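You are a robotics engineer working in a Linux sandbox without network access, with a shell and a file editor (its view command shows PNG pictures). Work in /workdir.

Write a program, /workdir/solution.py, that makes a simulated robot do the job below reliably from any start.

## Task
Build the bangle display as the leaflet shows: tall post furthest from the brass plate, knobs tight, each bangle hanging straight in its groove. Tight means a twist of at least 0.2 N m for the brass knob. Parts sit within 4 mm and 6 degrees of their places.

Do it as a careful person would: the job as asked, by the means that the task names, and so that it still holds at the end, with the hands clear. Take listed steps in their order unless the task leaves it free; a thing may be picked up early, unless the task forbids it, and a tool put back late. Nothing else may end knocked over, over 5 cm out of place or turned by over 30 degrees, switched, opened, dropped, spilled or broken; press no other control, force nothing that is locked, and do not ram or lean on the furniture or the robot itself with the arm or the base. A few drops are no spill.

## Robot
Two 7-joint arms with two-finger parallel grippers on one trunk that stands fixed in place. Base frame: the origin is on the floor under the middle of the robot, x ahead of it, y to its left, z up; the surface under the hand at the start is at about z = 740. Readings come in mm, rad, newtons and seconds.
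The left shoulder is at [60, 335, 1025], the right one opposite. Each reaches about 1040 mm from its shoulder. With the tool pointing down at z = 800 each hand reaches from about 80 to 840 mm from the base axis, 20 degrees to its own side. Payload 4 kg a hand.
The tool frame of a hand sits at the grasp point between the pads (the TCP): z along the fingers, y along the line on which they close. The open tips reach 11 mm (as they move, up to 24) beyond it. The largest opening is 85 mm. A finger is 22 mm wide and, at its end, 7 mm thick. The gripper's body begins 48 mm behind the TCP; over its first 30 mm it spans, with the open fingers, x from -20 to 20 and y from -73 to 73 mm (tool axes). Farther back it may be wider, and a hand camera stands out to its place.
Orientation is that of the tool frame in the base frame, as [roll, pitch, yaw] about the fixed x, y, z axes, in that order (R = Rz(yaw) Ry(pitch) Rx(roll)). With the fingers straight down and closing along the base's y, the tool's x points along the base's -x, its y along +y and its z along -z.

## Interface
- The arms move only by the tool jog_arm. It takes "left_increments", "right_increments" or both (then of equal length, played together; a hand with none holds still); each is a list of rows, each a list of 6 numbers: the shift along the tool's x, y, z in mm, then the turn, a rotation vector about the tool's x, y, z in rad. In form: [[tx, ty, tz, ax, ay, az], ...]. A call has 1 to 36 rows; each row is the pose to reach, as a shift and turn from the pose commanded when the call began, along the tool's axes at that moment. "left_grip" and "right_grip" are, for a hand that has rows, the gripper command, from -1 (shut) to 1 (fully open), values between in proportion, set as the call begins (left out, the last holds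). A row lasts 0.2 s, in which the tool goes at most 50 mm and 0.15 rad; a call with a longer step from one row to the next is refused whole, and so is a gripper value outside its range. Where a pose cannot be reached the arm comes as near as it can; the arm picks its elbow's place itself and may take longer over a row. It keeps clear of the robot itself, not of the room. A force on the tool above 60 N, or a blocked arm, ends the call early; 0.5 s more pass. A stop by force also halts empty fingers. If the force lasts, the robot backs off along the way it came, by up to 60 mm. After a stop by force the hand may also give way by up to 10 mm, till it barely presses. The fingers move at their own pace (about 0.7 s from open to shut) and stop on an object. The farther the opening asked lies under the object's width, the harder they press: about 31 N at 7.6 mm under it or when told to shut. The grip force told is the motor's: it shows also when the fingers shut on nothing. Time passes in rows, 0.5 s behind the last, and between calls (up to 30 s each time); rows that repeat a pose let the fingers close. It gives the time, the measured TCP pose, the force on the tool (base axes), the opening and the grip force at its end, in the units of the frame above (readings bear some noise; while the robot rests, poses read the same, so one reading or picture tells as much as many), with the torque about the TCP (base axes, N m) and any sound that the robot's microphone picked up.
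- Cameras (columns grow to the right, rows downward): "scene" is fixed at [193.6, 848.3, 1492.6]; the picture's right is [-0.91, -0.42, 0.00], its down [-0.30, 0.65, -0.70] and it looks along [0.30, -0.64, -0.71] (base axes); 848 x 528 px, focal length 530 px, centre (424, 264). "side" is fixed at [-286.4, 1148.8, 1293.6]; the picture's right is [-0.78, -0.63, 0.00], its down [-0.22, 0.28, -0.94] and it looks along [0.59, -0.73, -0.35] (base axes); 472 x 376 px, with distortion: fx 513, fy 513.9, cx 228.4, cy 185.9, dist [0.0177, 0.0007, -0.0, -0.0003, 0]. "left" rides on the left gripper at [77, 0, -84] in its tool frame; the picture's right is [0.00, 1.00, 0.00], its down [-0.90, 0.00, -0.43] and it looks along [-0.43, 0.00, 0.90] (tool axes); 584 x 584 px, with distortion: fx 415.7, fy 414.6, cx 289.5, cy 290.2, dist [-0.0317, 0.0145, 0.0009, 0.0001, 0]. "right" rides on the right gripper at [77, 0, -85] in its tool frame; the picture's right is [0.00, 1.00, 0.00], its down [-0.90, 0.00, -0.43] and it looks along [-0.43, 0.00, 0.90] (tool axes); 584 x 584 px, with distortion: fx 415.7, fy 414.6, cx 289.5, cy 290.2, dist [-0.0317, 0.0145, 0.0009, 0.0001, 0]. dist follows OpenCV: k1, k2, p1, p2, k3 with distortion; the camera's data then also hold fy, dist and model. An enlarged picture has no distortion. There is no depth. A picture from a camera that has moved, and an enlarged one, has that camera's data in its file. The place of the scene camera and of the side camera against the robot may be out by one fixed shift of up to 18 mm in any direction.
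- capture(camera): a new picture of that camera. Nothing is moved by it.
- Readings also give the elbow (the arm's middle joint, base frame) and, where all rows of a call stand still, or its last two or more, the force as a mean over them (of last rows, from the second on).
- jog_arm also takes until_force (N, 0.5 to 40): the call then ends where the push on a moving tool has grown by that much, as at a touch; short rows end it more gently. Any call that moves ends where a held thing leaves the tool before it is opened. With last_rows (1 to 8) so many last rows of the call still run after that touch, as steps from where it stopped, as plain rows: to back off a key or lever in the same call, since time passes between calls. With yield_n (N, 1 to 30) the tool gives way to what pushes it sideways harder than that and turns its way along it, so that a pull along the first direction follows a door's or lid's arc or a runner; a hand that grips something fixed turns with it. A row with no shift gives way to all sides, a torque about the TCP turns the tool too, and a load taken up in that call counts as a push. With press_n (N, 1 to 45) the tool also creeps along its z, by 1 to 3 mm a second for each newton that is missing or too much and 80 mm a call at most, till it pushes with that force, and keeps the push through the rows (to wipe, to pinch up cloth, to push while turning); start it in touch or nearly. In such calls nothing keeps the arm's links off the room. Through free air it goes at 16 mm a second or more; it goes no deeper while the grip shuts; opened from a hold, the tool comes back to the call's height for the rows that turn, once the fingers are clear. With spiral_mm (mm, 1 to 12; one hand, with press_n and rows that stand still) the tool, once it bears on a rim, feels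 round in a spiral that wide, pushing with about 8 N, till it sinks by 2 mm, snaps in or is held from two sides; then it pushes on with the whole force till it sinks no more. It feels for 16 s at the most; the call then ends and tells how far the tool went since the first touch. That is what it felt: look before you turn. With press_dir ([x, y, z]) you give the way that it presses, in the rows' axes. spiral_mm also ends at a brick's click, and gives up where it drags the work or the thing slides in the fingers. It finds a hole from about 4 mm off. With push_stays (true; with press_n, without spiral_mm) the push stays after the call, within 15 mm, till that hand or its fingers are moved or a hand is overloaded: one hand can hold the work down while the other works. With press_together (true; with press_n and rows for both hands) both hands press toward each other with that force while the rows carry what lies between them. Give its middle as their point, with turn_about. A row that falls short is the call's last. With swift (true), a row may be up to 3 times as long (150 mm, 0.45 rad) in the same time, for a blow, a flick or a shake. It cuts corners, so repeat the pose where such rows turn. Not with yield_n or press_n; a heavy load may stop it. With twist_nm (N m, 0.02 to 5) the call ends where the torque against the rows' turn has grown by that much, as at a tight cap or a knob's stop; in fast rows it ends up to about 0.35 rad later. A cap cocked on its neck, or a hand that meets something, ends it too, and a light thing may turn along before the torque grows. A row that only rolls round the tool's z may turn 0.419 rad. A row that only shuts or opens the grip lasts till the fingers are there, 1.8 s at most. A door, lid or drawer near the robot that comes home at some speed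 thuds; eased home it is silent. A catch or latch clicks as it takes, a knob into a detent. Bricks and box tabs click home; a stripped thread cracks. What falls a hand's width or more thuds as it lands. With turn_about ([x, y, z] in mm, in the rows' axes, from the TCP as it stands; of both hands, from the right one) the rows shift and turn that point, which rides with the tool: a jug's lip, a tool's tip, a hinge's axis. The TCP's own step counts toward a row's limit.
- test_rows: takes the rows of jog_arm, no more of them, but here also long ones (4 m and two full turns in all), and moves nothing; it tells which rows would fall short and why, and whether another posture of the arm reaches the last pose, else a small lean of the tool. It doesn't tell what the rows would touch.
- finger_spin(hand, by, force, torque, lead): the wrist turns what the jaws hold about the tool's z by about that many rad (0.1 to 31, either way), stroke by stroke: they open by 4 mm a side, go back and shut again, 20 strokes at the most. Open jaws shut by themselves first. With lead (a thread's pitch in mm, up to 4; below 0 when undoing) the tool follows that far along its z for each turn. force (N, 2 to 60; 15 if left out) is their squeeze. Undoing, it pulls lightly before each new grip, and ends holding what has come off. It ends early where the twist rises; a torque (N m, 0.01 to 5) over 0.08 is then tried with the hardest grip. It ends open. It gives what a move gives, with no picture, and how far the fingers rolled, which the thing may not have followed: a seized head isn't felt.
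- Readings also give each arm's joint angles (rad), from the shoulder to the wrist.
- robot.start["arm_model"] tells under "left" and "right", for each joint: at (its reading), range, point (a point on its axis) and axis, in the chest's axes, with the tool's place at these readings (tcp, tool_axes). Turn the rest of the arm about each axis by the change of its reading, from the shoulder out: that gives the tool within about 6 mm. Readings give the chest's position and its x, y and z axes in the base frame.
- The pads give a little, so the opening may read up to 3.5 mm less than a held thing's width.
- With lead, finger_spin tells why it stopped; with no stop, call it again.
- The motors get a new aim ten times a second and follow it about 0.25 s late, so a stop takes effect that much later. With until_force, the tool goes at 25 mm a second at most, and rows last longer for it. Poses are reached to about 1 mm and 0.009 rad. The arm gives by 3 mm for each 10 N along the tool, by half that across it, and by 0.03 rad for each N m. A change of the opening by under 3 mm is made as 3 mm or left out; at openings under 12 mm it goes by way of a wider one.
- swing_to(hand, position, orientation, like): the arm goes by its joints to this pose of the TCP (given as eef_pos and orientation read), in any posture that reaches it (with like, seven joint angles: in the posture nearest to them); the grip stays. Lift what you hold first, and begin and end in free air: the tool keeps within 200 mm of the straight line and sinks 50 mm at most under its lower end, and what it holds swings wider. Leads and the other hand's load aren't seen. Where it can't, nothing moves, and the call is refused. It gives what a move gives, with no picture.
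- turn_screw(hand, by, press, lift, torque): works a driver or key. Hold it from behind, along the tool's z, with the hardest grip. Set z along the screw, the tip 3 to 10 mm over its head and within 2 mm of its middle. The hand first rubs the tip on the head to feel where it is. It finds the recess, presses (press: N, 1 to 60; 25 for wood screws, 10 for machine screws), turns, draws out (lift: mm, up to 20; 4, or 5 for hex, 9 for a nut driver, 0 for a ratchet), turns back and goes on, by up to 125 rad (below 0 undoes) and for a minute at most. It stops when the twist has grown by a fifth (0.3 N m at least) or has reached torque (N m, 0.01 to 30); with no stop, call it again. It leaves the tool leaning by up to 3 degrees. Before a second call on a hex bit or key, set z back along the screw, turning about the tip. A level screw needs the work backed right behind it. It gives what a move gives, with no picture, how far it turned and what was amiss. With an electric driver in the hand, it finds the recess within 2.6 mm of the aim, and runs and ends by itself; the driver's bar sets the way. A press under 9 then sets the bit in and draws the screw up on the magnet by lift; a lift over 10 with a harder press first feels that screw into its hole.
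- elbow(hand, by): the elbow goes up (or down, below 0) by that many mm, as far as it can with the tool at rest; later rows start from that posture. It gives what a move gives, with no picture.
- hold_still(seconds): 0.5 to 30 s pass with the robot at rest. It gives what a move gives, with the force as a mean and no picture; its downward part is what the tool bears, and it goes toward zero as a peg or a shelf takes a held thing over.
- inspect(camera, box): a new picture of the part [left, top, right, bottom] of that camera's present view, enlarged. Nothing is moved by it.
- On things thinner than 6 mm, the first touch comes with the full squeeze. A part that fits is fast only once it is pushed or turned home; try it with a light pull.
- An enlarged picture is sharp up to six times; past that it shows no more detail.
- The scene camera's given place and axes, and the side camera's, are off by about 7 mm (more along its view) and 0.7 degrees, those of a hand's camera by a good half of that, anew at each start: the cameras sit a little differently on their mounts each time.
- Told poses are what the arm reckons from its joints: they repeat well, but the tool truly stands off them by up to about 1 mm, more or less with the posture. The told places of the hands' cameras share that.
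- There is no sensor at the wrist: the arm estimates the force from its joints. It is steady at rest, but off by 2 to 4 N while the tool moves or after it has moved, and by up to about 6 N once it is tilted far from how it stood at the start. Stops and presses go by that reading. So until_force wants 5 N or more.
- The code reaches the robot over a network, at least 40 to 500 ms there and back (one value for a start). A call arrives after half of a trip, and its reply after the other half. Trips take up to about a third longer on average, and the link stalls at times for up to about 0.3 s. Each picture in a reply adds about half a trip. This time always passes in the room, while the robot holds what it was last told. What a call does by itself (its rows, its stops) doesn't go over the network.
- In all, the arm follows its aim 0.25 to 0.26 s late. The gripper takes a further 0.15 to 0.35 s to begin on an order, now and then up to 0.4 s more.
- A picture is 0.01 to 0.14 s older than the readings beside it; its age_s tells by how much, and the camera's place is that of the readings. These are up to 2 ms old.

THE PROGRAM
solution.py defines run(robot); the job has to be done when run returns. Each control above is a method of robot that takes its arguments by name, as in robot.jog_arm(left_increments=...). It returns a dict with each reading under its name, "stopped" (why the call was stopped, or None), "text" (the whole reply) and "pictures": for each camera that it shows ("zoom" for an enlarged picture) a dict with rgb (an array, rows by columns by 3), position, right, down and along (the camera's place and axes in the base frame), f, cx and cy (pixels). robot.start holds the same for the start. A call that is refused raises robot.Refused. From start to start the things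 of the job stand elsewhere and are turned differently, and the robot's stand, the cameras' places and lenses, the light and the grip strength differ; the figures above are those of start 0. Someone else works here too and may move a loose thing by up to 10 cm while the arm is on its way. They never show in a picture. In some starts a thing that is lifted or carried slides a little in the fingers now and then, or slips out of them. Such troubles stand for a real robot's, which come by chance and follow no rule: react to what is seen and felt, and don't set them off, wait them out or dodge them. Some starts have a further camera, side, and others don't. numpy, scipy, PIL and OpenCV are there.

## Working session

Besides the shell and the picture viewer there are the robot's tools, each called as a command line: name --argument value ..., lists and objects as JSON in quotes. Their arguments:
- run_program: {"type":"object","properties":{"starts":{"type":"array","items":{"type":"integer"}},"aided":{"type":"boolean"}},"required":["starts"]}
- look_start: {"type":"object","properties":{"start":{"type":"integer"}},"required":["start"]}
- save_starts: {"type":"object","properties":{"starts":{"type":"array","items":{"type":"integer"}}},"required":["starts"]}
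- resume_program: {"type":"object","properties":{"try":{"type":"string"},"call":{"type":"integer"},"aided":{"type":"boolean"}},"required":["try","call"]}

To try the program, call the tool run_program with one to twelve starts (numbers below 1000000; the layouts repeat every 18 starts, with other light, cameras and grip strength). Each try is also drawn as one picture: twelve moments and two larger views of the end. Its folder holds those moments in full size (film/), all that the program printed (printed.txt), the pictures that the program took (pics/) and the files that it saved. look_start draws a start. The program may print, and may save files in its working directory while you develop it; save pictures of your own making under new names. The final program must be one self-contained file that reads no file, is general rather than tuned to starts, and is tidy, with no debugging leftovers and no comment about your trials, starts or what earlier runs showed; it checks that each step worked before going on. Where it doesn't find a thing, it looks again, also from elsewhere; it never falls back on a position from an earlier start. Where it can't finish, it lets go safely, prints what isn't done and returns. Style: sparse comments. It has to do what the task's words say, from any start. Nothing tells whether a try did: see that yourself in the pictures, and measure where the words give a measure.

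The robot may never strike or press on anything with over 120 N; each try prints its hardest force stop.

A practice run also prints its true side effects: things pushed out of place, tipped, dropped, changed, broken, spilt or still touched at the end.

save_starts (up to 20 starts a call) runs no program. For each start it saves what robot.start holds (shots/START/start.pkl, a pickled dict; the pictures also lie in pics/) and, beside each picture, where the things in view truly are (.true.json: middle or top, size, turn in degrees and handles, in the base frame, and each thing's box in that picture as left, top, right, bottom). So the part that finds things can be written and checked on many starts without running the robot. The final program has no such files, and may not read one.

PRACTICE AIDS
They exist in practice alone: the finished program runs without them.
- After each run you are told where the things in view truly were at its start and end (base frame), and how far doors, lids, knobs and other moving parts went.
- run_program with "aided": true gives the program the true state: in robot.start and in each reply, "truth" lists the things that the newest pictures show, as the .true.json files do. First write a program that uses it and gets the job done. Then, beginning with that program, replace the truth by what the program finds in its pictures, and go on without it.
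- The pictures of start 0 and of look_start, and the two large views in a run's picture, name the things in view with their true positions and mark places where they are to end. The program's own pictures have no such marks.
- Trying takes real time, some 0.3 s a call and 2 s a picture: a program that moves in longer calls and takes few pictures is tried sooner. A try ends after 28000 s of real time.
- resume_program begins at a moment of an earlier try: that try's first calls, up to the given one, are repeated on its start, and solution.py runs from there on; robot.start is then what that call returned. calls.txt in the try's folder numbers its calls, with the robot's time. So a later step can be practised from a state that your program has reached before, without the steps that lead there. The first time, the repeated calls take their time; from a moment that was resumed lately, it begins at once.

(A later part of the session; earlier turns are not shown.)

```bash
cd /workdir; cat src/d_job.py | head -c 29500
```

```text
# ---------------------------------------------------------------- getting about

HIGH_Z = TABLE_Z + 280
LOW_Z = TABLE_Z + 95
STEEPEST = 58.0
WIDE = 85.0
LEAFLET_X = 580.0
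NOTHING = np.zeros((0, 4))


class Thing:
    """A part and where it is believed to be.

    slot: its place on the display, once it is there. stray: whether it lies otherwise than it was supplied.
    """

    def __init__(self, part, pose, stray=False):
        self.part, self.pose, self.stray, self.slot = part, pose, stray, None

    @property
    def middle(self):
        return apply(self.pose, self.part.centre)


def viewpoint(target, distance, yaw, lean):
    """The tool's pose at which the camera looks straight at a point."""
    tool = facing(yaw, lean)
    along = np.array([-np.sin(rad(CAMERA_PITCH)), 0, np.cos(rad(CAMERA_PITCH))])
    return shifted(tool, np.asarray(target) - apply(tool, CAMERA_AT + distance * along))


def carried(pose, spheres):
    return np.c_[apply(pose, spheres[:, :3]), spheres[:, 3]]


class Workspace:
    """The things on the table, and the hand's ways among them."""

    def __init__(self, robot):
        self.arm = Arm(robot)
        self.plinth, self.shifty = frame(), False
        self.things = []
        self.load = self.grip = None
        self.balked = []

    @property
    def held(self):
        return self.grip.held

    def at(self, *slot):
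        return next((thing for thing in self.things if thing.slot == slot), None)

    def loose(self, part):
        return [thing for thing in self.things if thing.part is part and not thing.slot and thing is not self.load]

    def missing(self, part):
        return part.count - sum(thing.part is part for thing in self.things)

    def floor(self):
        """The height that the hand keeps over whatever may stand about unknown."""
        if any(map(self.missing, POSTS.values())):
            return HIGH_Z
        tops = [carried(thing.pose, thing.part.balls)[:, 2].max() + 25 for thing in self.things if thing.slot and self.shifty]
        return max([LOW_Z] + tops)

    def gaps(self, tools, skip=(), opening=None, load=None):
        """At each pose, the least gap from the hand and its load to other things, and their lowest point."""
        if load is None:
            load = carried(self.held, self.load.part.balls) if self.load else NOTHING
        mine = np.vstack([hand_balls(self.arm.opening if opening is None else opening), load])
        others = np.vstack([carried(thing.pose, thing.part.balls) for thing in self.things
                            if thing is not self.load and thing not in skip] + [carried(self.plinth, Plinth.balls)])
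        rows = []
        for tool in tools:
            centres = apply(tool, mine[:, :3])
            rows.append(((cdist(centres, others[:, :3]) - mine[:, 3:] - others[:, 3]).min(), (centres[:, 2] - mine[:, 3]).min()))
        return np.array(rows).T

    def is_free(self, tools):
        gap, lowest = self.gaps(tools, opening=WIDE)
        return gap.min() > 25 and lowest.min() > max(self.floor(), TABLE_Z + 120)

    def route(self, goal):
        """The shortest way to a pose that keeps clear of things: straight, or out, up, across, down and in."""
        arm = self.arm
        start, floor = arm.aim, self.floor()
        end_gaps, end_heights = self.gaps([start, goal])
        tightest = min(4, end_gaps.min() - 2)
        legs = {}

        def toll(a, b):
            key = a.tobytes() + b.tobytes()
            if key not in legs:
                path = arm.line(a, b, 14, 0.1)
                gap, lowest = self.gaps(path)
                near = cdist([tool[:2, 3] for tool in path], [start[:2, 3], goal[:2, 3]]) < 20
                under = np.where(near, np.minimum(end_heights, floor), floor).min(1) - lowest
                legs[key] = np.inf
                if gap.min() > tightest and under.max() < 5:
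                    legs[key] = ((np.maximum(25 - gap, 0) ** 2 + np.maximum(under + 15, 0) ** 2 * ~near.any(1)).sum()
                                 + 5000 * sum(not arm.reaches(tool) for tool in path[::-3]))
            return legs[key]

        def outward(tool):
            away = unit((tool[:3, 3] - self.plinth[:3, 3]) * (1, 1, 0))
            return [tool] + [shifted(tool, away * by) for by in (30, 70)]

        low, high = sorted((start[2, 3], goal[2, 3]))
        routes = [[start, goal]]
        for z in np.r_[low, np.arange(high, max(high + 1, HIGH_Z + 260), 20)]:
            ups, downs = ([(end, arm.within_reach(at_height(end, z))) for end in outward(tool)] for tool in (start, goal))
            routes += [[start, *up, goal] for up in ups] + [[start, *down[::-1], goal] for down in downs]
            routes += [[start, *up, *down[::-1], goal] for up in ups for down in downs]
        routes = [[(a, b) for a, b in zip(stops, stops[1:]) if abs(a - b).max() > 0.01] for stops in routes]
        best, least = None, np.inf
        for length, index in sorted((sum(apart(a, b) + 30 for a, b in route), index) for index, route in enumerate(routes)):
            cost = length
            for a, b in routes[index]:
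                if cost < least:
                    cost += toll(a, b)
            if cost < least:
                best, least = [b for _, b in routes[index]] or [goal], cost
        if best is None:
            raise Trouble('there is no clear way for the hand')
        return best

    def go(self, goal, opening=None):
        arm = self.arm
        if arm.wound_up():
            self.rise(HIGH_Z + 120)
            arm.unwind(self.is_free)
        if opening and opening < arm.opening - 3:
            arm.grip(opening)
        arm.travel(*self.route(goal))
        arm.raise_elbow()
        if opening and opening > arm.opening + 3:
            arm.grip(opening)

    def rise(self, height=HIGH_Z + 50):
        arm = self.arm
        if arm.pose[2, 3] < height - 5:
            arm.travel(*self.route(arm.within_reach(at_height(arm.pose, height))))

    def overlook(self, target, distance, yaw, lean):
        """A picture of a place from the pose nearest to the one asked for that is free and in easy reach."""
        for turn, tilt, farther in sorted(grid((0, -20, 20, -45, 45, -90, 90), range(-30, 31, 10), range(-60, 241, 30)),
                                          key=lambda c: abs(c) @ (0.5, 1, 0.3) - 0.01 * c[2]):
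            tool = viewpoint(target, distance + farther, yaw + turn, lean + tilt)
            if self.arm.reaches(tool) and self.arm.ease(tool) > 18 and self.is_free([tool]):
                self.go(tool, None if self.load else WIDE)
                return self.arm.look()
        raise Trouble('the place cannot be looked at')

    def hand_for(self, thing, pose, grip, wish, ways=(), skip=()):
        """Of the tool poses that have a part at this pose, the one that has room and is turned least from `wish`, with its cost.

        `ways` are further shifts from it, in the base frame, at which the hand has to fit as well.
        """
        arm = self.arm
        ground = carried(pose, thing.part.balls)
        ground = (ground[:, 2] - ground[:, 3]).min()
        least, best = np.inf, None
        for tool in (pose @ like @ inverse(grip.held) for like in thing.part.likes):
            if angle(tool[:3, 2], -Z) > STEEPEST or backed(tool, 300)[0, 3] > max(LEAFLET_X, tool[0, 3] + 130):
                continue
            cost = turned(wish, tool) + sum(200 * ramp(turned(tool, other), 80, 0) for other in self.balked if apart(tool, other) < 30)
            tools = [tool, backed(tool, grip.overlap + 6)] + [shifted(tool, by) for by in ways]
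            if cost < least and arm.reaches(*tools):
                column = [shifted(tools[-1], Z * up) for up in range(20, 160, 20)]
                gaps, lowest = self.gaps(tools + column, (thing, *skip), grip.opening, NOTHING)
                gap = gaps[:len(tools)].min()
                cost += 15 * max(10 - gap, 0) + 3 * np.clip(20 - gaps.min(), 0, 30) + 3 * max(30 - min(map(arm.ease, tools)), 0)
                if gap > -3 and lowest[0] > ground - 3 and cost < least:
                    least, best = cost, tool
        return least, best


# ---------------------------------------------------------------- keeping track of things

class Lookout(Workspace):
    """Finds the parts, and finds them again when they have been moved or dropped."""

    def __init__(self, robot):
        super().__init__(robot)
        self.whereabouts, self.astray, self.losses = {}, [], Counter()

    def places(self, first):
        """Where to look for a loose part: where it is expected, then round that, then all over the table."""
        table = grid((380, 600), (520, 280, 40, -200), [TABLE_Z])
        return [np.r_[first[:2], TABLE_Z]] + sorted(table, key=lambda place: np.linalg.norm(place[:2] - first[:2]))

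    def without(self, view, things=()):
        """The picture without what these things and the hand's load cover."""
        for thing in things:
            view = view.without(thing.pose, thing.part.hulls, 3 if thing.slot else 6)
        return view.without(view.tool @ self.held, self.load.part.hulls) if self.load else view

    def without_display(self, view, but=()):
        return self.without(view, [thing for thing in self.things if thing.slot and thing not in but])

    def find_plinth(self, place, reach):
        view = self.overlook(place, 500, heading(place - self.arm.shoulder) + 35, -5)
        return view, search([view], Plinth.marks, Plinth.rests, place, reach, 5, 1)[0]

    def survey(self):
        """Finds the plinth and its plate, learns how the camera sits on the hand, and finds the parts beside it."""
        arm = self.arm
        arm.travel(at_height(arm.pose, max(arm.pose[2, 3], HIGH_Z + 50)))
        for y in (150, -50, 350):
            view, found = self.find_plinth(np.array([480, y, TABLE_Z]), 300)
            if found.quality > 0.85:
                break
        else:
            raise Trouble('the plinth is not in sight')
        middle = found.pose[:3, 3]
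        views = [view] + [self.overlook(middle, 370, yaw, lean) for yaw, lean in ((30, -10), (190, 15), (100, 0))]
        plinth = fit_edges([view], Plinth(), found.pose, (6, 6, 6, 0.1, 0.1, 3)).pose
        mount, fit = calibrate(views, at_height(upright(plinth), middle[2]))
        if fit.quality < 0.55:
            raise Trouble('the pictures of the plinth do not agree')
        arm.mount = mount
        for view in views:
            view.remount(mount)
        self.plinth = self.face_plate(views, fit.pose)
        self.find_supply(views)

    def face_plate(self, views, plinth):
        """Turns the plinth's frame so that the brass plate is at -y."""
        sides = [plinth @ turn for turn in turns(Z, (0, 180))]
        for _ in range(2):
            for side in sides:
                if max(plate_shows(view, side) for view in views) > 0.1:
                    return side
            sides.sort(key=lambda side: -side[0, 1])
            views = [self.overlook(apply(side, (0, -PLINTH[1] / 2, -15)), 380, heading(side[:3, 1]), -15) for side in sides]
        raise Trouble('the brass plate is not in sight')

    def find_supply(self, views):
        """The tall post is looked for first, since it could pass for the short one."""
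        posts = [POSTS[tier] for tier in TIERS[::-1]]
        for place in self.places(self.plinth[:3, 3] + (-40, 240, 0)):
            views = views[-4:] + [self.overlook(place + 60 * Z, 430, yaw, 10) for yaw in (80, 150)]
            for post in posts:
                self.note(views, post, place)
            if not any(map(self.missing, posts)):
                break
        else:
            raise Trouble('a post is not in sight')
        rack = np.mean([self.loose(post)[0].middle for post in posts], axis=0)
        for part in (BAR, KNOB):
            self.whereabouts[part] = rack
            self.note(views[-2:-1], part, rack)
        self.whereabouts.update({ring: self.plinth[:3, 3] + (-30, -300, 0) for ring in RINGS.values()})

    def note(self, views, part, around, add=True):
        """Enters the parts of one kind that the pictures show round a place as they are supplied."""
        seen = [self.without_display(view) for view in views]
        if isinstance(part, Post):
            others = [thing for post in POSTS.values() if post is not part for thing in self.loose(post)]
            seen = [self.without(view, others).without(self.plinth, Plinth.hulls) for view in seen]
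        guesses = search(seen, part.marks, part.rests, around, 260, part.cell)
        fits = sorted((part.spot(seen, guess.pose) for guess in guesses if guess.quality > part.plain), key=lambda fit: -fit.quality)
        known, kept = self.loose(part), []
        found = [Thing(part, fit.pose) for fit in fits if fit.quality > part.sure]
        for thing in [thing for thing in known if thing.stray] + found + known:
            if len(kept) < len(known) + add * self.missing(part) and all(np.linalg.norm(thing.middle - k.middle) > 22 for k in kept):
                kept.append(thing)
        self.things = [thing for thing in self.things if thing not in known] + kept

    def without_known(self, view):
        return self.without(view, [thing for thing in self.things if thing is not self.load]).without(self.plinth, Plinth.rim, 2)

    def hunt(self, views, part, around):
        """Enters a missing part however it lies; the likeliest places in the pictures are looked at closely."""
        seen = [self.without_known(view) for view in views]
        fits = [(guess.quality, part.fit_stray(seen, guess.pose)) for guess in part.seek(seen, around, 220) if guess.quality > part.faint]
        tried = []
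        for _, fit in sorted(fits, key=lambda pair: -pair[0] * pair[1].quality):
            middle = apply(fit.pose, part.centre)
            fresh = len(tried) < 3 and all(np.linalg.norm(middle - other) > 22 for other in tried)
            if self.missing(part) and fresh and fit.quality > 0.7 * part.likely:
                tried.append(middle)
                fit = self.study(part, fit.pose)
                if fit.quality > part.likely:
                    self.things.append(Thing(part, fit.pose, stray=True))

    def study(self, part, guess):
        """Fits a part to enlarged pictures from three sides."""
        middle, views = apply(guess, part.centre), []
        size = np.linalg.norm(np.vstack(part.hulls) - part.centre, axis=1).max()
        for roll in (60, 180, 300):
            view = self.overlook(middle, 230 + size, heading(middle - self.arm.shoulder) + roll, 5)
            views.append(self.without_known(self.arm.zoom(view, middle + circle(60 + size, 0))))
        return part.examine(views, guess)

    def scan_box(self, place):
        """Enters the bangles that stand in their box, from a picture that has it in its middle."""
        for _ in range(2):
            view = self.overlook(place, 380, 180, 30)
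            for ring in RINGS.values():
                self.note([view], ring, place)
            boxed = [thing.middle for ring in RINGS.values() for thing in self.loose(ring) if not thing.stray]
            if not boxed or np.linalg.norm((np.median(boxed, axis=0) - place)[:2]) < 110:
                return
            place = np.r_[np.median(boxed, axis=0)[:2], TABLE_Z]

    def rummage(self, part, place):
        """Looks for a missing part round a place, and brings its neighbours up to date."""
        place, missing = np.r_[place[:2], TABLE_Z], self.missing(part)
        self.rise()
        if isinstance(part, Ring):
            self.scan_box(place)
            if self.missing(part) < missing and self.losses[part] < 2:
                return
        views = [self.overlook(place + 30 * Z, 400, yaw, 5) for yaw in (200, 90)]
        posts = [POSTS[tier] for tier in TIERS[::-1]]
        for kind in posts + [BAR, KNOB]:
            if any(np.linalg.norm((thing.middle - place)[:2]) < 220 and not thing.stray for thing in self.loose(kind)):
                self.note(views, kind, place, add=False)
        for kind in posts + [part] * (part not in posts):
            if self.missing(kind):
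                self.hunt(views, kind, place)

    def find(self, part):
        """The loose parts of this kind; they are looked for if none is known."""
        for place in [] if self.loose(part) else self.places(self.whereabouts[part]):
            self.rummage(part, place)
            if self.loose(part):
                break
        if not self.loose(part):
            raise Trouble(f'no {part.kind} is in sight')
        return self.loose(part)

    def lose(self, thing):
        """Strikes a thing from the list; it will be looked for where it was last."""
        self.things.remove(thing)
        self.whereabouts[thing.part] = thing.middle
        self.astray.append(thing.part)
        self.losses[thing.part] += 1

    def relocate(self):
        """Finds the plinth anew, and takes what stands on it to have gone along."""
        self.shifty = True
        self.rise()
        view, found = self.find_plinth(self.plinth[:3, 3], 130)
        views = [view, self.overlook(found.pose[:3, 3], 450, 170, 10)]
        fit = fit_edges(views, Plinth(), found.pose, (4, 4, 0.3, 0.01, 0.01, 2))
        self.shifty = False
        if fit.quality > 0.5:
            plinth = min((fit.pose @ turn for turn in turns(Z, (0, 180))), key=lambda pose: turned(pose, self.plinth))
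            if apart(plinth, self.plinth) > 2 or turned(plinth, self.plinth) > 1:
                for thing in self.things:
                    if thing.slot:
                        thing.pose = plinth @ inverse(self.plinth) @ thing.pose
                self.plinth = plinth
```

```bash
cd /workdir; tail -c +29501 src/d_job.py; echo ------------; cat src/e_job.py | head -c 26000
```

```text
------------
# ---------------------------------------------------------------- taking and letting go

class Handler(Lookout):
    """Takes parts however they lie, and brings them into a grip in which they can be fitted."""

    def __init__(self, robot):
        super().__init__(robot)
        self.tray = []

    def threaded(self, thing, pose):
        """Whether a bangle at this pose is round one of the bars."""
        places = [apply(inverse(bar.pose), pose[:3, 3]) for bar in self.things if bar.part is BAR and bar.slot]
        return isinstance(thing.part, Ring) and any(abs(x) < BAR_END and np.hypot(y, z) < 25 for x, y, z in places)

    def lift_for(self, thing):
        return Z * (10 if self.threaded(thing, thing.pose) else 40 if thing.stray else thing.part.lift)

    def grips_for(self, thing, wish, regrips=np.inf):
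        """The cost, the grip and the tool's pose of the best way to take a thing."""
        options = []
        for rank, grip in enumerate(thing.part.grips if thing.stray else thing.part.grips[:1]):
            if grip.regrips <= regrips:
                cost, tool = self.hand_for(thing, thing.pose, grip, wish, [self.lift_for(thing)])
                options.append((cost + 150 * bool(rank) + 300 * grip.regrips + 4 * rank, grip, tool))
        return min(options, key=lambda option: option[0])

    def aim_at(self, thing, wish):
        _, grip, tool = self.grips_for(thing, wish)
        if tool is None:
            self.lose(thing)
            raise Trouble(f'the hand has no room at the {thing.part.kind}')
        return grip, levelled(tool)

    def pick(self, thing, wish):
        arm, part = self.arm, thing.part
        grip, tool = self.aim_at(thing, wish)
        for _ in range(3):
            try:
                self.go(arm.within_reach(backed(tool, grip.standoff)), grip.opening)
            except Trouble:
                self.balked.append(tool)
                raise
            if thing.stray:
                return self.take(thing, grip, tool)
            fit = part.locate(arm.look(), thing.pose)
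            if fit.quality < part.seen:
                break
            moved, thing.pose, before = apart(fit.pose, thing.pose), fit.pose, tool
            grip, tool = self.aim_at(thing, before)
            if moved < 7 and turned(tool, before) < 25:
                return self.take(thing, grip, tool)
        self.lose(thing)
        raise Trouble(f'the {part.kind} is not where it was')

    def take(self, thing, grip, tool):
        arm, kind = self.arm, thing.part.kind
        near = backed(tool, grip.overlap + (20 if thing.stray else 6))
        arm.travel(near)
        arm.align(near, within=0.8)
        if arm.feel(tool):
            if apart(arm.pose, tool) > grip.spare:
                self.balked.append(tool)
                self.lose(thing)
                arm.travel(near)
                raise Trouble(f'the fingers met something at the {kind}')
            arm.move(backed(arm.aim, 1.5))
        arm.grip(0)
        if abs(arm.opening - grip.width) > 3:
            self.lose(thing)
            arm.grip(grip.opening)
            arm.travel(near)
            raise Trouble(f'the fingers missed the {kind}')
        if thing.part is BAR:
            self.tray.append(np.r_[thing.middle[:2], TABLE_Z + TRAY_TOP])
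        lift = self.lift_for(thing)
        arm.holding, self.load, self.losses[thing.part] = arm.opening, thing, 0
        self.grip = grip._replace(held=shifted(grip.held, apply(inverse(arm.pose), tool[:3, 3]) * (1, 0, 1)))
        arm.travel(shifted(arm.aim, lift), pace=20)

    def fetch(self, part, wish):
        """Has a part of this kind in the hand, in a grip in which it can be fitted; one that lies astray goes first."""
        def effort(thing):
            return self.grips_for(thing, wish)[0] + apart(thing.pose, self.plinth) - 1000 * thing.stray

        for _ in range(5):
            if self.load and (self.load.part is not part or self.grip.regrips):
                self.put_down()
            if not self.load:
                self.pick(min(self.find(part), key=effort), wish)
            if not self.grip.regrips:
                return self.load
        raise Trouble(f'the {part.kind} cannot be brought into a good grip')

    def put_down(self):
        """Lays the load on the plinth or on the bars' tray, so that it can be taken in a better grip."""
        thing, part = self.load, self.load.part
        spots = list(apply(self.plinth, grid((-90, 90), (-35, 35), [0]))) + self.tray[:2]
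        least, best = np.inf, None
        for rank, (lay, rest) in enumerate(part.lays):
            for spot in (flat(spot, yaw) for spot in spots for yaw in range(0, 360, 20)):
                cost, tool = self.hand_for(thing, spot @ lay, self.grip, facing(180), [50 * Z])
                cost += 200 * rank
                if cost < least and self.gaps([shifted(tool, 8 * Z)])[0][0] > 3:
                    lying = Thing(part, spot @ rest, stray=True)
                    cost += min(self.grips_for(lying, facing(180), max(self.grip.regrips - 1, 0))[0], 2000)
                    if cost < least:
                        least, best = cost, tool
        if best is None:
            raise Trouble(f'there is no room to put the {part.kind} down')
        self.balked.append(best)
        self.go(shifted(best, 40 * Z))
        self.arm.feel(shifted(best, -15 * Z), force=6)
        self.release()
        self.stand_off(self.grip)
        self.recover()

    def release(self):
        """Opens the hand; what was in it will have to be looked for."""
        thing, self.load = self.load, None
        thing.pose = self.arm.pose @ self.held
        self.lose(thing)
        self.arm.grip(self.grip.opening)

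    def recover(self):
        if self.load and not self.arm.holding:
            self.release()
        while self.astray:
            part = self.astray.pop(0)
            self.rummage(part, self.whereabouts[part])

    def measure_load(self, view, doubt=1.0):
        """Sees how the part really sits in the fingers, where it may have slid down or swung."""
        part = self.load.part
        fit = part.in_hand(view, view.tool @ self.held, doubt)
        if fit.quality < 0.72:
            other = best_of(part.in_hand(view, shifted(view.tool @ turn @ self.held, -Z * drop), max(doubt, 1.0))
                            for turn in turns(Y, part.swings) for drop in part.slides)
            fit = other if other.quality > fit.quality + 0.1 else fit
        if fit.quality < 0.35:
            raise Trouble(f'the {part.kind} cannot be made out in the hand')
        self.grip = self.grip._replace(held=inverse(view.tool) @ fit.pose)
        return fit.pose

    def room_for(self, pose, wish, ways, skip=()):
        """A pose of the tool that has the load at this pose."""
        tool = self.hand_for(self.load, pose, self.grip, wish, ways, skip)[1]
        if tool is None:
            raise Trouble('the hand has no room there')
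        return tool

    def tool_for(self, pose, like):
        """The tool's pose that has the load at this pose, turned as little as may be from `like`."""
        return min((pose @ turn @ inverse(self.held) for turn in self.load.part.likes), key=lambda tool: turned(tool, like))

    def let_go(self, pose, *slot):
        self.arm.grip(self.grip.opening)
        self.load.pose, self.load.slot, self.load = pose, slot, None

    def stand_off(self, grip):
        arm = self.arm
        clear, off = backed(arm.aim, grip.overlap + 6), backed(arm.aim, grip.standoff)
        arm.travel(*([off] if arm.reaches(off) else [clear, arm.within_reach(off)]), pace=25)

    def insert(self, tool, depth):
        """Lowers the load from over its seat until it is home."""
        arm, start = self.arm, self.arm.aim
        above = shifted(tool, Z * (depth + 3))
        if not arm.feel(above):
            arm.align(above, self.held[:3, 3], within=0.35)
            for feeling in ({}, {'spiral_mm': 4}, {'spiral_mm': 6}):
                if feeling:
                    arm.press(10, **feeling)
                if arm.pose[2, 3] > tool[2, 3] + 1.5:
                    arm.feel(shifted(arm.aim, Z * (tool[2, 3] - 4 - arm.pose[2, 3])), force=6)
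                if arm.pose[2, 3] < tool[2, 3] + 3.5:
                    return arm.press(8)
        arm.travel(at_height(arm.aim, start[2, 3]), pace=10)
        raise Trouble(f'the {self.load.part.kind} does not go home')


# ---------------------------------------------------------------- the display

GATE = BAR_END + 28
STROKE = 270.0
TRIES = 6
ENDS = {1: 'right', -1: 'left'}

Step = namedtuple('Step', 'name slot action arguments')


class Job(Handler):
    def __init__(self, robot):
        super().__init__(robot)
        self.done = set()

    def seated(self, thing, view):
        """Whether a picture shows a part at its place on the display."""
        fit = thing.part.fit([self.without(view)], thing.pose, thing.part.play)
        if fit.quality < thing.part.seen or apart(fit.pose, thing.pose) > thing.part.tolerance or turned(fit.pose, thing.pose) > 5:
            return False
        thing.pose = thing.pose if isinstance(thing.part, Ring) else fit.pose
        return True

    def verify(self, thing):
        """Makes sure that a part is at its place; if it isn't, it counts as loose again, unless it bears the next part."""
        ahead, lean = heading(self.plinth[:3, 1]), 25 if isinstance(thing.part, Ring) else 10
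        if self.seated(thing, self.arm.look()) or self.seated(thing, self.overlook(thing.middle, 220, ahead + 180, lean)):
            return
        self.relocate()
        if self.seated(thing, self.overlook(thing.middle, 220, ahead + 100, lean)):
            return
        tier, stage = thing.slot[:2]
        if not self.at(tier, {'post': 'bar', 'bar': 'knob'}.get(stage)):
            self.lose(thing)
        raise Trouble(f'the {thing.part.kind} is not at its place')

    def sight(self, thing, view, doubt):
        """Takes a fresh sighting of a part of the display; a poor one calls its step into doubt."""
        below = [other for other in self.things if other.middle[2] < thing.middle[2] - 40]
        fit = thing.part.fit([self.without_display(view, [thing] + below)], thing.pose, doubt)
        if fit.quality < 0.4 or apart(fit.pose, thing.pose) > 8:
            self.done.discard(thing.slot)
            raise Trouble(f'the {thing.part.kind} is not where it was')
        thing.pose = fit.pose
        return fit.pose

    def sight_bar(self, tier, view):
        return self.sight(self.at(tier, 'bar'), view, (2.5, 2.5, 0.5, 0.1, 0.4, 1.5))

    def set_post(self, tier):
        arm = self.arm
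        if not self.at(tier, 'post'):
            self.fetch(POSTS[tier], facing(90))
            mouth = frame((0, tier.side * SOCKET_Y, 0))
            tool = self.room_for(shifted(self.plinth @ mouth, -Z * SOCKET_DEPTH), facing(90), [60 * Z])
            self.go(shifted(tool, Z * (SOCKET_DEPTH + 35) - 22 * unit(tool[:3, 0] * (1, 1, 0))))
            view = arm.look()
            pose = self.measure_load(view, 1.5)
            fit = fit_edges([self.without_display(view)], Plinth(), self.plinth, (3, 3, 0.3, 0.01, 0.01, 1))
            if fit.quality < 0.4 or apart(fit.pose, self.plinth) > 8:
                self.relocate()
                raise Trouble('the plinth is not where it was')
            self.plinth, socket = fit.pose, fit.pose @ mouth
            close = arm.zoom(view, np.vstack([apply(socket, square(SOCKET_WIDTH + 6, 0)), apply(pose, block(26, 26, -2, 25))]))
            self.measure_load(close, 0.6)
            fit = fit_edges([self.without_display(close)], Socket(), socket, (1, 1, 0.05, 0.01, 0.01, 0.1))
            seat = shifted(fit.pose if fit.quality > 0.5 else socket, -Z * SOCKET_DEPTH)
            tool = self.tool_for(seat, tool)
            arm.travel(shifted(tool, Z * (SOCKET_DEPTH + 25)), pace=20)
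            self.insert(tool, SOCKET_DEPTH)
            self.let_go(seat, tier, 'post')
            self.stand_off(self.grip)
        self.verify(self.at(tier, 'post'))

    def set_bar(self, tier):
        arm, post = self.arm, self.at(tier, 'post')
        if not self.at(tier, 'bar'):
            self.fetch(BAR, facing(180))
            on_post, over = frame((0, 0, tier.length + HUB[2] / 2)), Z * (TENON_LENGTH + STUD_LENGTH + 10)
            tool = self.room_for(post.pose @ on_post, facing(90), [over], [post])
            aside = -50 * np.sign(tool[0, 1]) * tool[:3, 1] - 20 * tool[:3, 0]
            self.go(shifted(tool, over + aside))
            view = arm.look()
            self.measure_load(view)
            seat = self.sight(post, view, (1, 1, 0.3, 0.6, 0.6, 1)) @ on_post
            tool = self.tool_for(seat, tool)
            arm.travel(shifted(tool, over + aside), shifted(tool, over))
            self.insert(tool, TENON_LENGTH)
            self.let_go(seat, tier, 'bar')
            self.stand_off(self.grip)
        self.verify(self.at(tier, 'bar'))

    def set_knob(self, tier):
        if not self.at(tier, 'knob'):
            self.fetch(KNOB, facing(180))
            self.start_knob(tier)
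            self.spin(self.at(tier, 'knob'))
        self.tighten(tier)

    def over(self, place, roll):
        """The tool's pose round a knob at this place, with the wrist rolled that far from its stop."""
        return hand_pose(place + Z * KNOB.grips[0].held[2, 3], heading(place - self.arm.shoulder) + roll)

    def start_knob(self, tier):
        """Sets the knob on its stud, where it sinks a little if the two are in line."""
        arm = self.arm
        stud = (0, 0, TENON_LENGTH + STUD_LENGTH - HUB[2] / 2)
        tip = apply(self.at(tier, 'bar').pose, stud)
        tool = self.over(tip, 180 + STROKE / 2)
        self.go(arm.within_reach(shifted(tool, 16 * Z - 30 * tool[:3, 0])))
        view = arm.look()
        self.measure_load(view)
        tip = apply(upright(self.sight_bar(tier, view)), stud)

        def sinks(x, y):
            above = shifted(tool, tip + tool[:3, :3] @ (x, y, -5) - apply(tool, self.held[:3, 3]))
            arm.travel(above, pace=20)
            arm.align(above, within=0.45)
            if not arm.feel(shifted(arm.aim, -15 * Z), pace=3, force=5):
                arm.travel(above)
                raise Trouble('the knob missed the stud')
            return tip[2] - apply(arm.pose, self.held[:3, 3])[2]

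        # A touch beside the hole tells how deep the knob sits in the fingers, which the picture leaves in doubt.
        fit = KNOB.fit([view], view.tool @ shifted(self.held, -Z * sinks(0, 6.5)), (2.5, 0.3, 0.1, 0.1, 0.5, 0.01))
        self.grip = self.grip._replace(held=inverse(view.tool) @ fit.pose)
        for x, y in ((0, 0), (1.5, 0), (-1.5, 0), (0, 1.5), (0, -1.5), (3, 0), (-3, 0)):
            arm.move(shifted(arm.aim, 4 * Z))
            if sinks(x, y) > 2.5:
                return self.let_go(frame(tip - 4.2 * Z), tier, 'knob')
        arm.travel(shifted(arm.aim, 15 * Z))
        raise Trouble('the knob does not take the stud')

    def lose_knob(self, knob):
        self.lose(knob)
        self.arm.grip(KNOB.grips[0].opening)
        self.stand_off(KNOB.grips[0])
        raise Trouble('the knob has come off its stud')

    def spin(self, knob):
        """Runs the knob most of the way down its stud by long turns of the wrist."""
        arm, grip = self.arm, KNOB.grips[0]
        for stroke in range(7):
            if stroke:
                arm.roll(-rad(STROKE))
            arm.align(self.over(knob.pose[:3, 3], 180 + STROKE / 2), within=0.9)
            arm.grip(0)
            if abs(arm.opening - grip.width) > 4:
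                self.lose_knob(knob)
            stopped = arm.roll(rad(STROKE), 1.5)
            arm.grip(grip.opening)
            knob.pose = shifted(knob.pose, -Z * STROKE / 360)
            if stopped:
                break

    def tighten(self, tier):
        """Turns the knob until it twice in a row withstands more than the twist asked for."""
        arm, knob, grip = self.arm, self.at(tier, 'knob'), KNOB.grips[0]
        top = frame((0, 0, HUB[2] / 2))
        tool = self.over(apply(self.at(tier, 'bar').pose @ top, 0.5 * Z), 220)
        if apart(arm.pose, tool) > 15:
            self.go(backed(tool, 40), grip.opening)
        tight = 0
        for _ in range(8):
            arm.travel(tool)
            arm.raise_elbow()
            arm.align(tool, within=0.9)
            reply = arm.call('finger_spin', hand='left', by=9.0, force=20, torque=0.35, lead=1.0)
            arm.aim = arm.pose
            if arm.opening < grip.width:
                self.lose_knob(knob)
            tight = tight + 1 if 'torque' in (reply.get('stopped') or '') else 0
            if tight == 2:
                break
        self.stand_off(grip)
        if tight < 2:
            raise Trouble('the knob does not come tight')
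        view = arm.look()
        knob.pose = self.sight_bar(tier, view) @ top
        if not self.seated(knob, view):
            raise Trouble('the knob is not down on its bar')

    def straighten(self, tier):
        """Tightening turns the bar within its play; this turns it back in line with the plinth."""
        arm, bar, grip = self.arm, self.at(tier, 'bar'), BAR.grips[0]
        straight = flat(bar.pose[:3, 3], heading(self.plinth[:3, 0]))
        tool = self.hand_for(bar, straight, grip, facing(90), [45 * Z], [self.at(tier, 'post'), self.at(tier, 'knob')])[1]
        if tool is None or abs(bar.pose[:3, 0] @ self.plinth[:3, 1]) < np.sin(rad(0.8)):
            return
        self.go(backed(tool, 45), grip.opening)
        arm.align(backed(tool, 45), within=0.7)
        if not arm.feel(shifted(arm.aim, -45 * Z)):
            arm.grip(0)
            arm.grip(grip.opening)
        self.stand_off(grip)
        self.sight_bar(tier, arm.look())

    def hang(self, tier, groove, end):
        arm, bar = self.arm, self.at(tier, 'bar')
        if not self.at(tier, groove, end):
            ring = self.fetch(RINGS[tier.colours[groove]], facing(180, 25))
            on_axis = frame((end * GROOVES[groove], 0, 0))
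            if not self.threaded(ring, arm.pose @ self.held):
                self.go_to_gate(tier, on_axis, frame((end * GATE, 0, 0)))
            start, tool = arm.aim, self.tool_for(bar.pose @ on_axis, arm.aim)
            if arm.feel(tool, force=8):
                arm.travel(start, pace=10)
                raise Trouble('the bangle caught on the way')
            lower = [shifted(tool, -Z * by) for by in np.arange(RING_SAG - 1)]
            free = self.gaps(lower, [t for t in self.things if t is not bar], self.grip.opening, NOTHING)[0] > 1.4
            low = lower[max(free.sum() - 1, 0)]
            arm.travel(low, pace=8)
            arm.align(low, self.held[:3, 3], within=0.8)
            self.let_go(bar.pose @ on_axis @ frame(-Z * RING_SAG), tier, groove, end)
            self.stand_off(self.grip)
        self.verify(self.at(tier, groove, end))

    def go_to_gate(self, tier, on_axis, gate):
        """Brings the bangle in line with its bar, just off the bar's end."""
        arm, bar = self.arm, self.at(tier, 'bar')
        way = bar.pose[:3, :3] @ (gate - on_axis)[:3, 3]
        stand = [self.at(tier, stage) for stage in ('post', 'bar', 'knob')]
        tool = self.room_for(bar.pose @ on_axis, facing(180, 15), [way / 2, way, way + 60 * Z], stand)
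        self.go(shifted(tool, way + 60 * Z))
        view = arm.look()
        self.measure_load(view)
        if angle(view.pose[:3, 2], -Z) < 50:
            self.sight_bar(tier, view)
        arm.travel(self.tool_for(bar.pose @ gate, tool))

    def look_over(self):
        """Looks at the finished display; a bangle that seems out of place is seen to again."""
        for end in ENDS:
            view = self.overlook(apply(self.plinth, (end * GROOVES[1], 0, 150)), 320, heading(self.plinth[:3, 1]) + 180, 25)
            for thing in self.things:
                if isinstance(thing.part, Ring) and thing.slot[-1] == end and not self.seated(thing, view):
                    self.done.discard(thing.slot)

    def steps(self):
        yield Step('finding the parts', ('survey',), self.survey, ())
        # A fallen post may be out of the hand's reach until the other one has left the rack.
        for tier in sorted(TIERS, key=lambda tier: self.losses[POSTS[tier]] // 2):
            yield Step(f'the {tier.name} post', (tier, 'post'), self.set_post, (tier,))
        for name, action in (('bar', self.set_bar), ('knob', self.set_knob)):
            for tier in TIERS:
                yield Step(f'the {tier.name} {name}', (tier, name), action, (tier,))
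        for tier in TIERS:
            yield Step(f'straightening the {tier.name} bar', (tier, 'straight'), self.straighten, (tier,))
        for groove in range(len(GROOVES)):
            for tier in TIERS:
                for end, side in ENDS.items():
                    yield Step(f'the {tier.colours[groove]} bangle at the {side}', (tier, groove, end), self.hang, (tier, groove, end))
        yield Step('the last look', ('look',), self.look_over, ())

    def needs(self, step):
        """Whether the work cannot go on while this step is unfinished."""
        return step.action not in (self.straighten, self.look_over) and not self.at(*step.slot)

    def attempt(self, step, failures):
        try:
            self.recover()
            if self.load and failures == 3 and not self.threaded(self.load, self.arm.pose @ self.held):
                self.put_down()
            step.action(*step.arguments)
        except Trouble as trouble:
            print(f'{step.name}: {trouble}')
            return False
        self.done.add(step.slot)
        return True

    def leave(self):
        """Lays down what the hand still holds, and takes the hand clear."""
        try:
            if self.arm.holding and not self.threaded(self.load, self.arm.pose @ self.held):
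                self.put_down()
        except Trouble as trouble:
            print(trouble)
        try:
            if self.load:
                self.release()
                self.stand_off(self.grip)
            self.rise(HIGH_Z + 120)
        except Trouble as trouble:
            print(trouble)

    def build(self):
        failures = Counter()
        self.arm.park_other()
        while True:
            due = [step for step in self.steps() if step.slot not in self.done]
            step = next((step for step in due if failures[step.name] < TRIES or self.needs(step)), None)
            if step is None or failures[step.name] == TRIES:
                break
            failures[step.name] += not self.attempt(step, failures[step.name])
        self.leave()
        print('Not done: ' + ', '.join(step.name for step in due) if due else 'The display is built.')


def run(robot):
    Job(robot).build()
```

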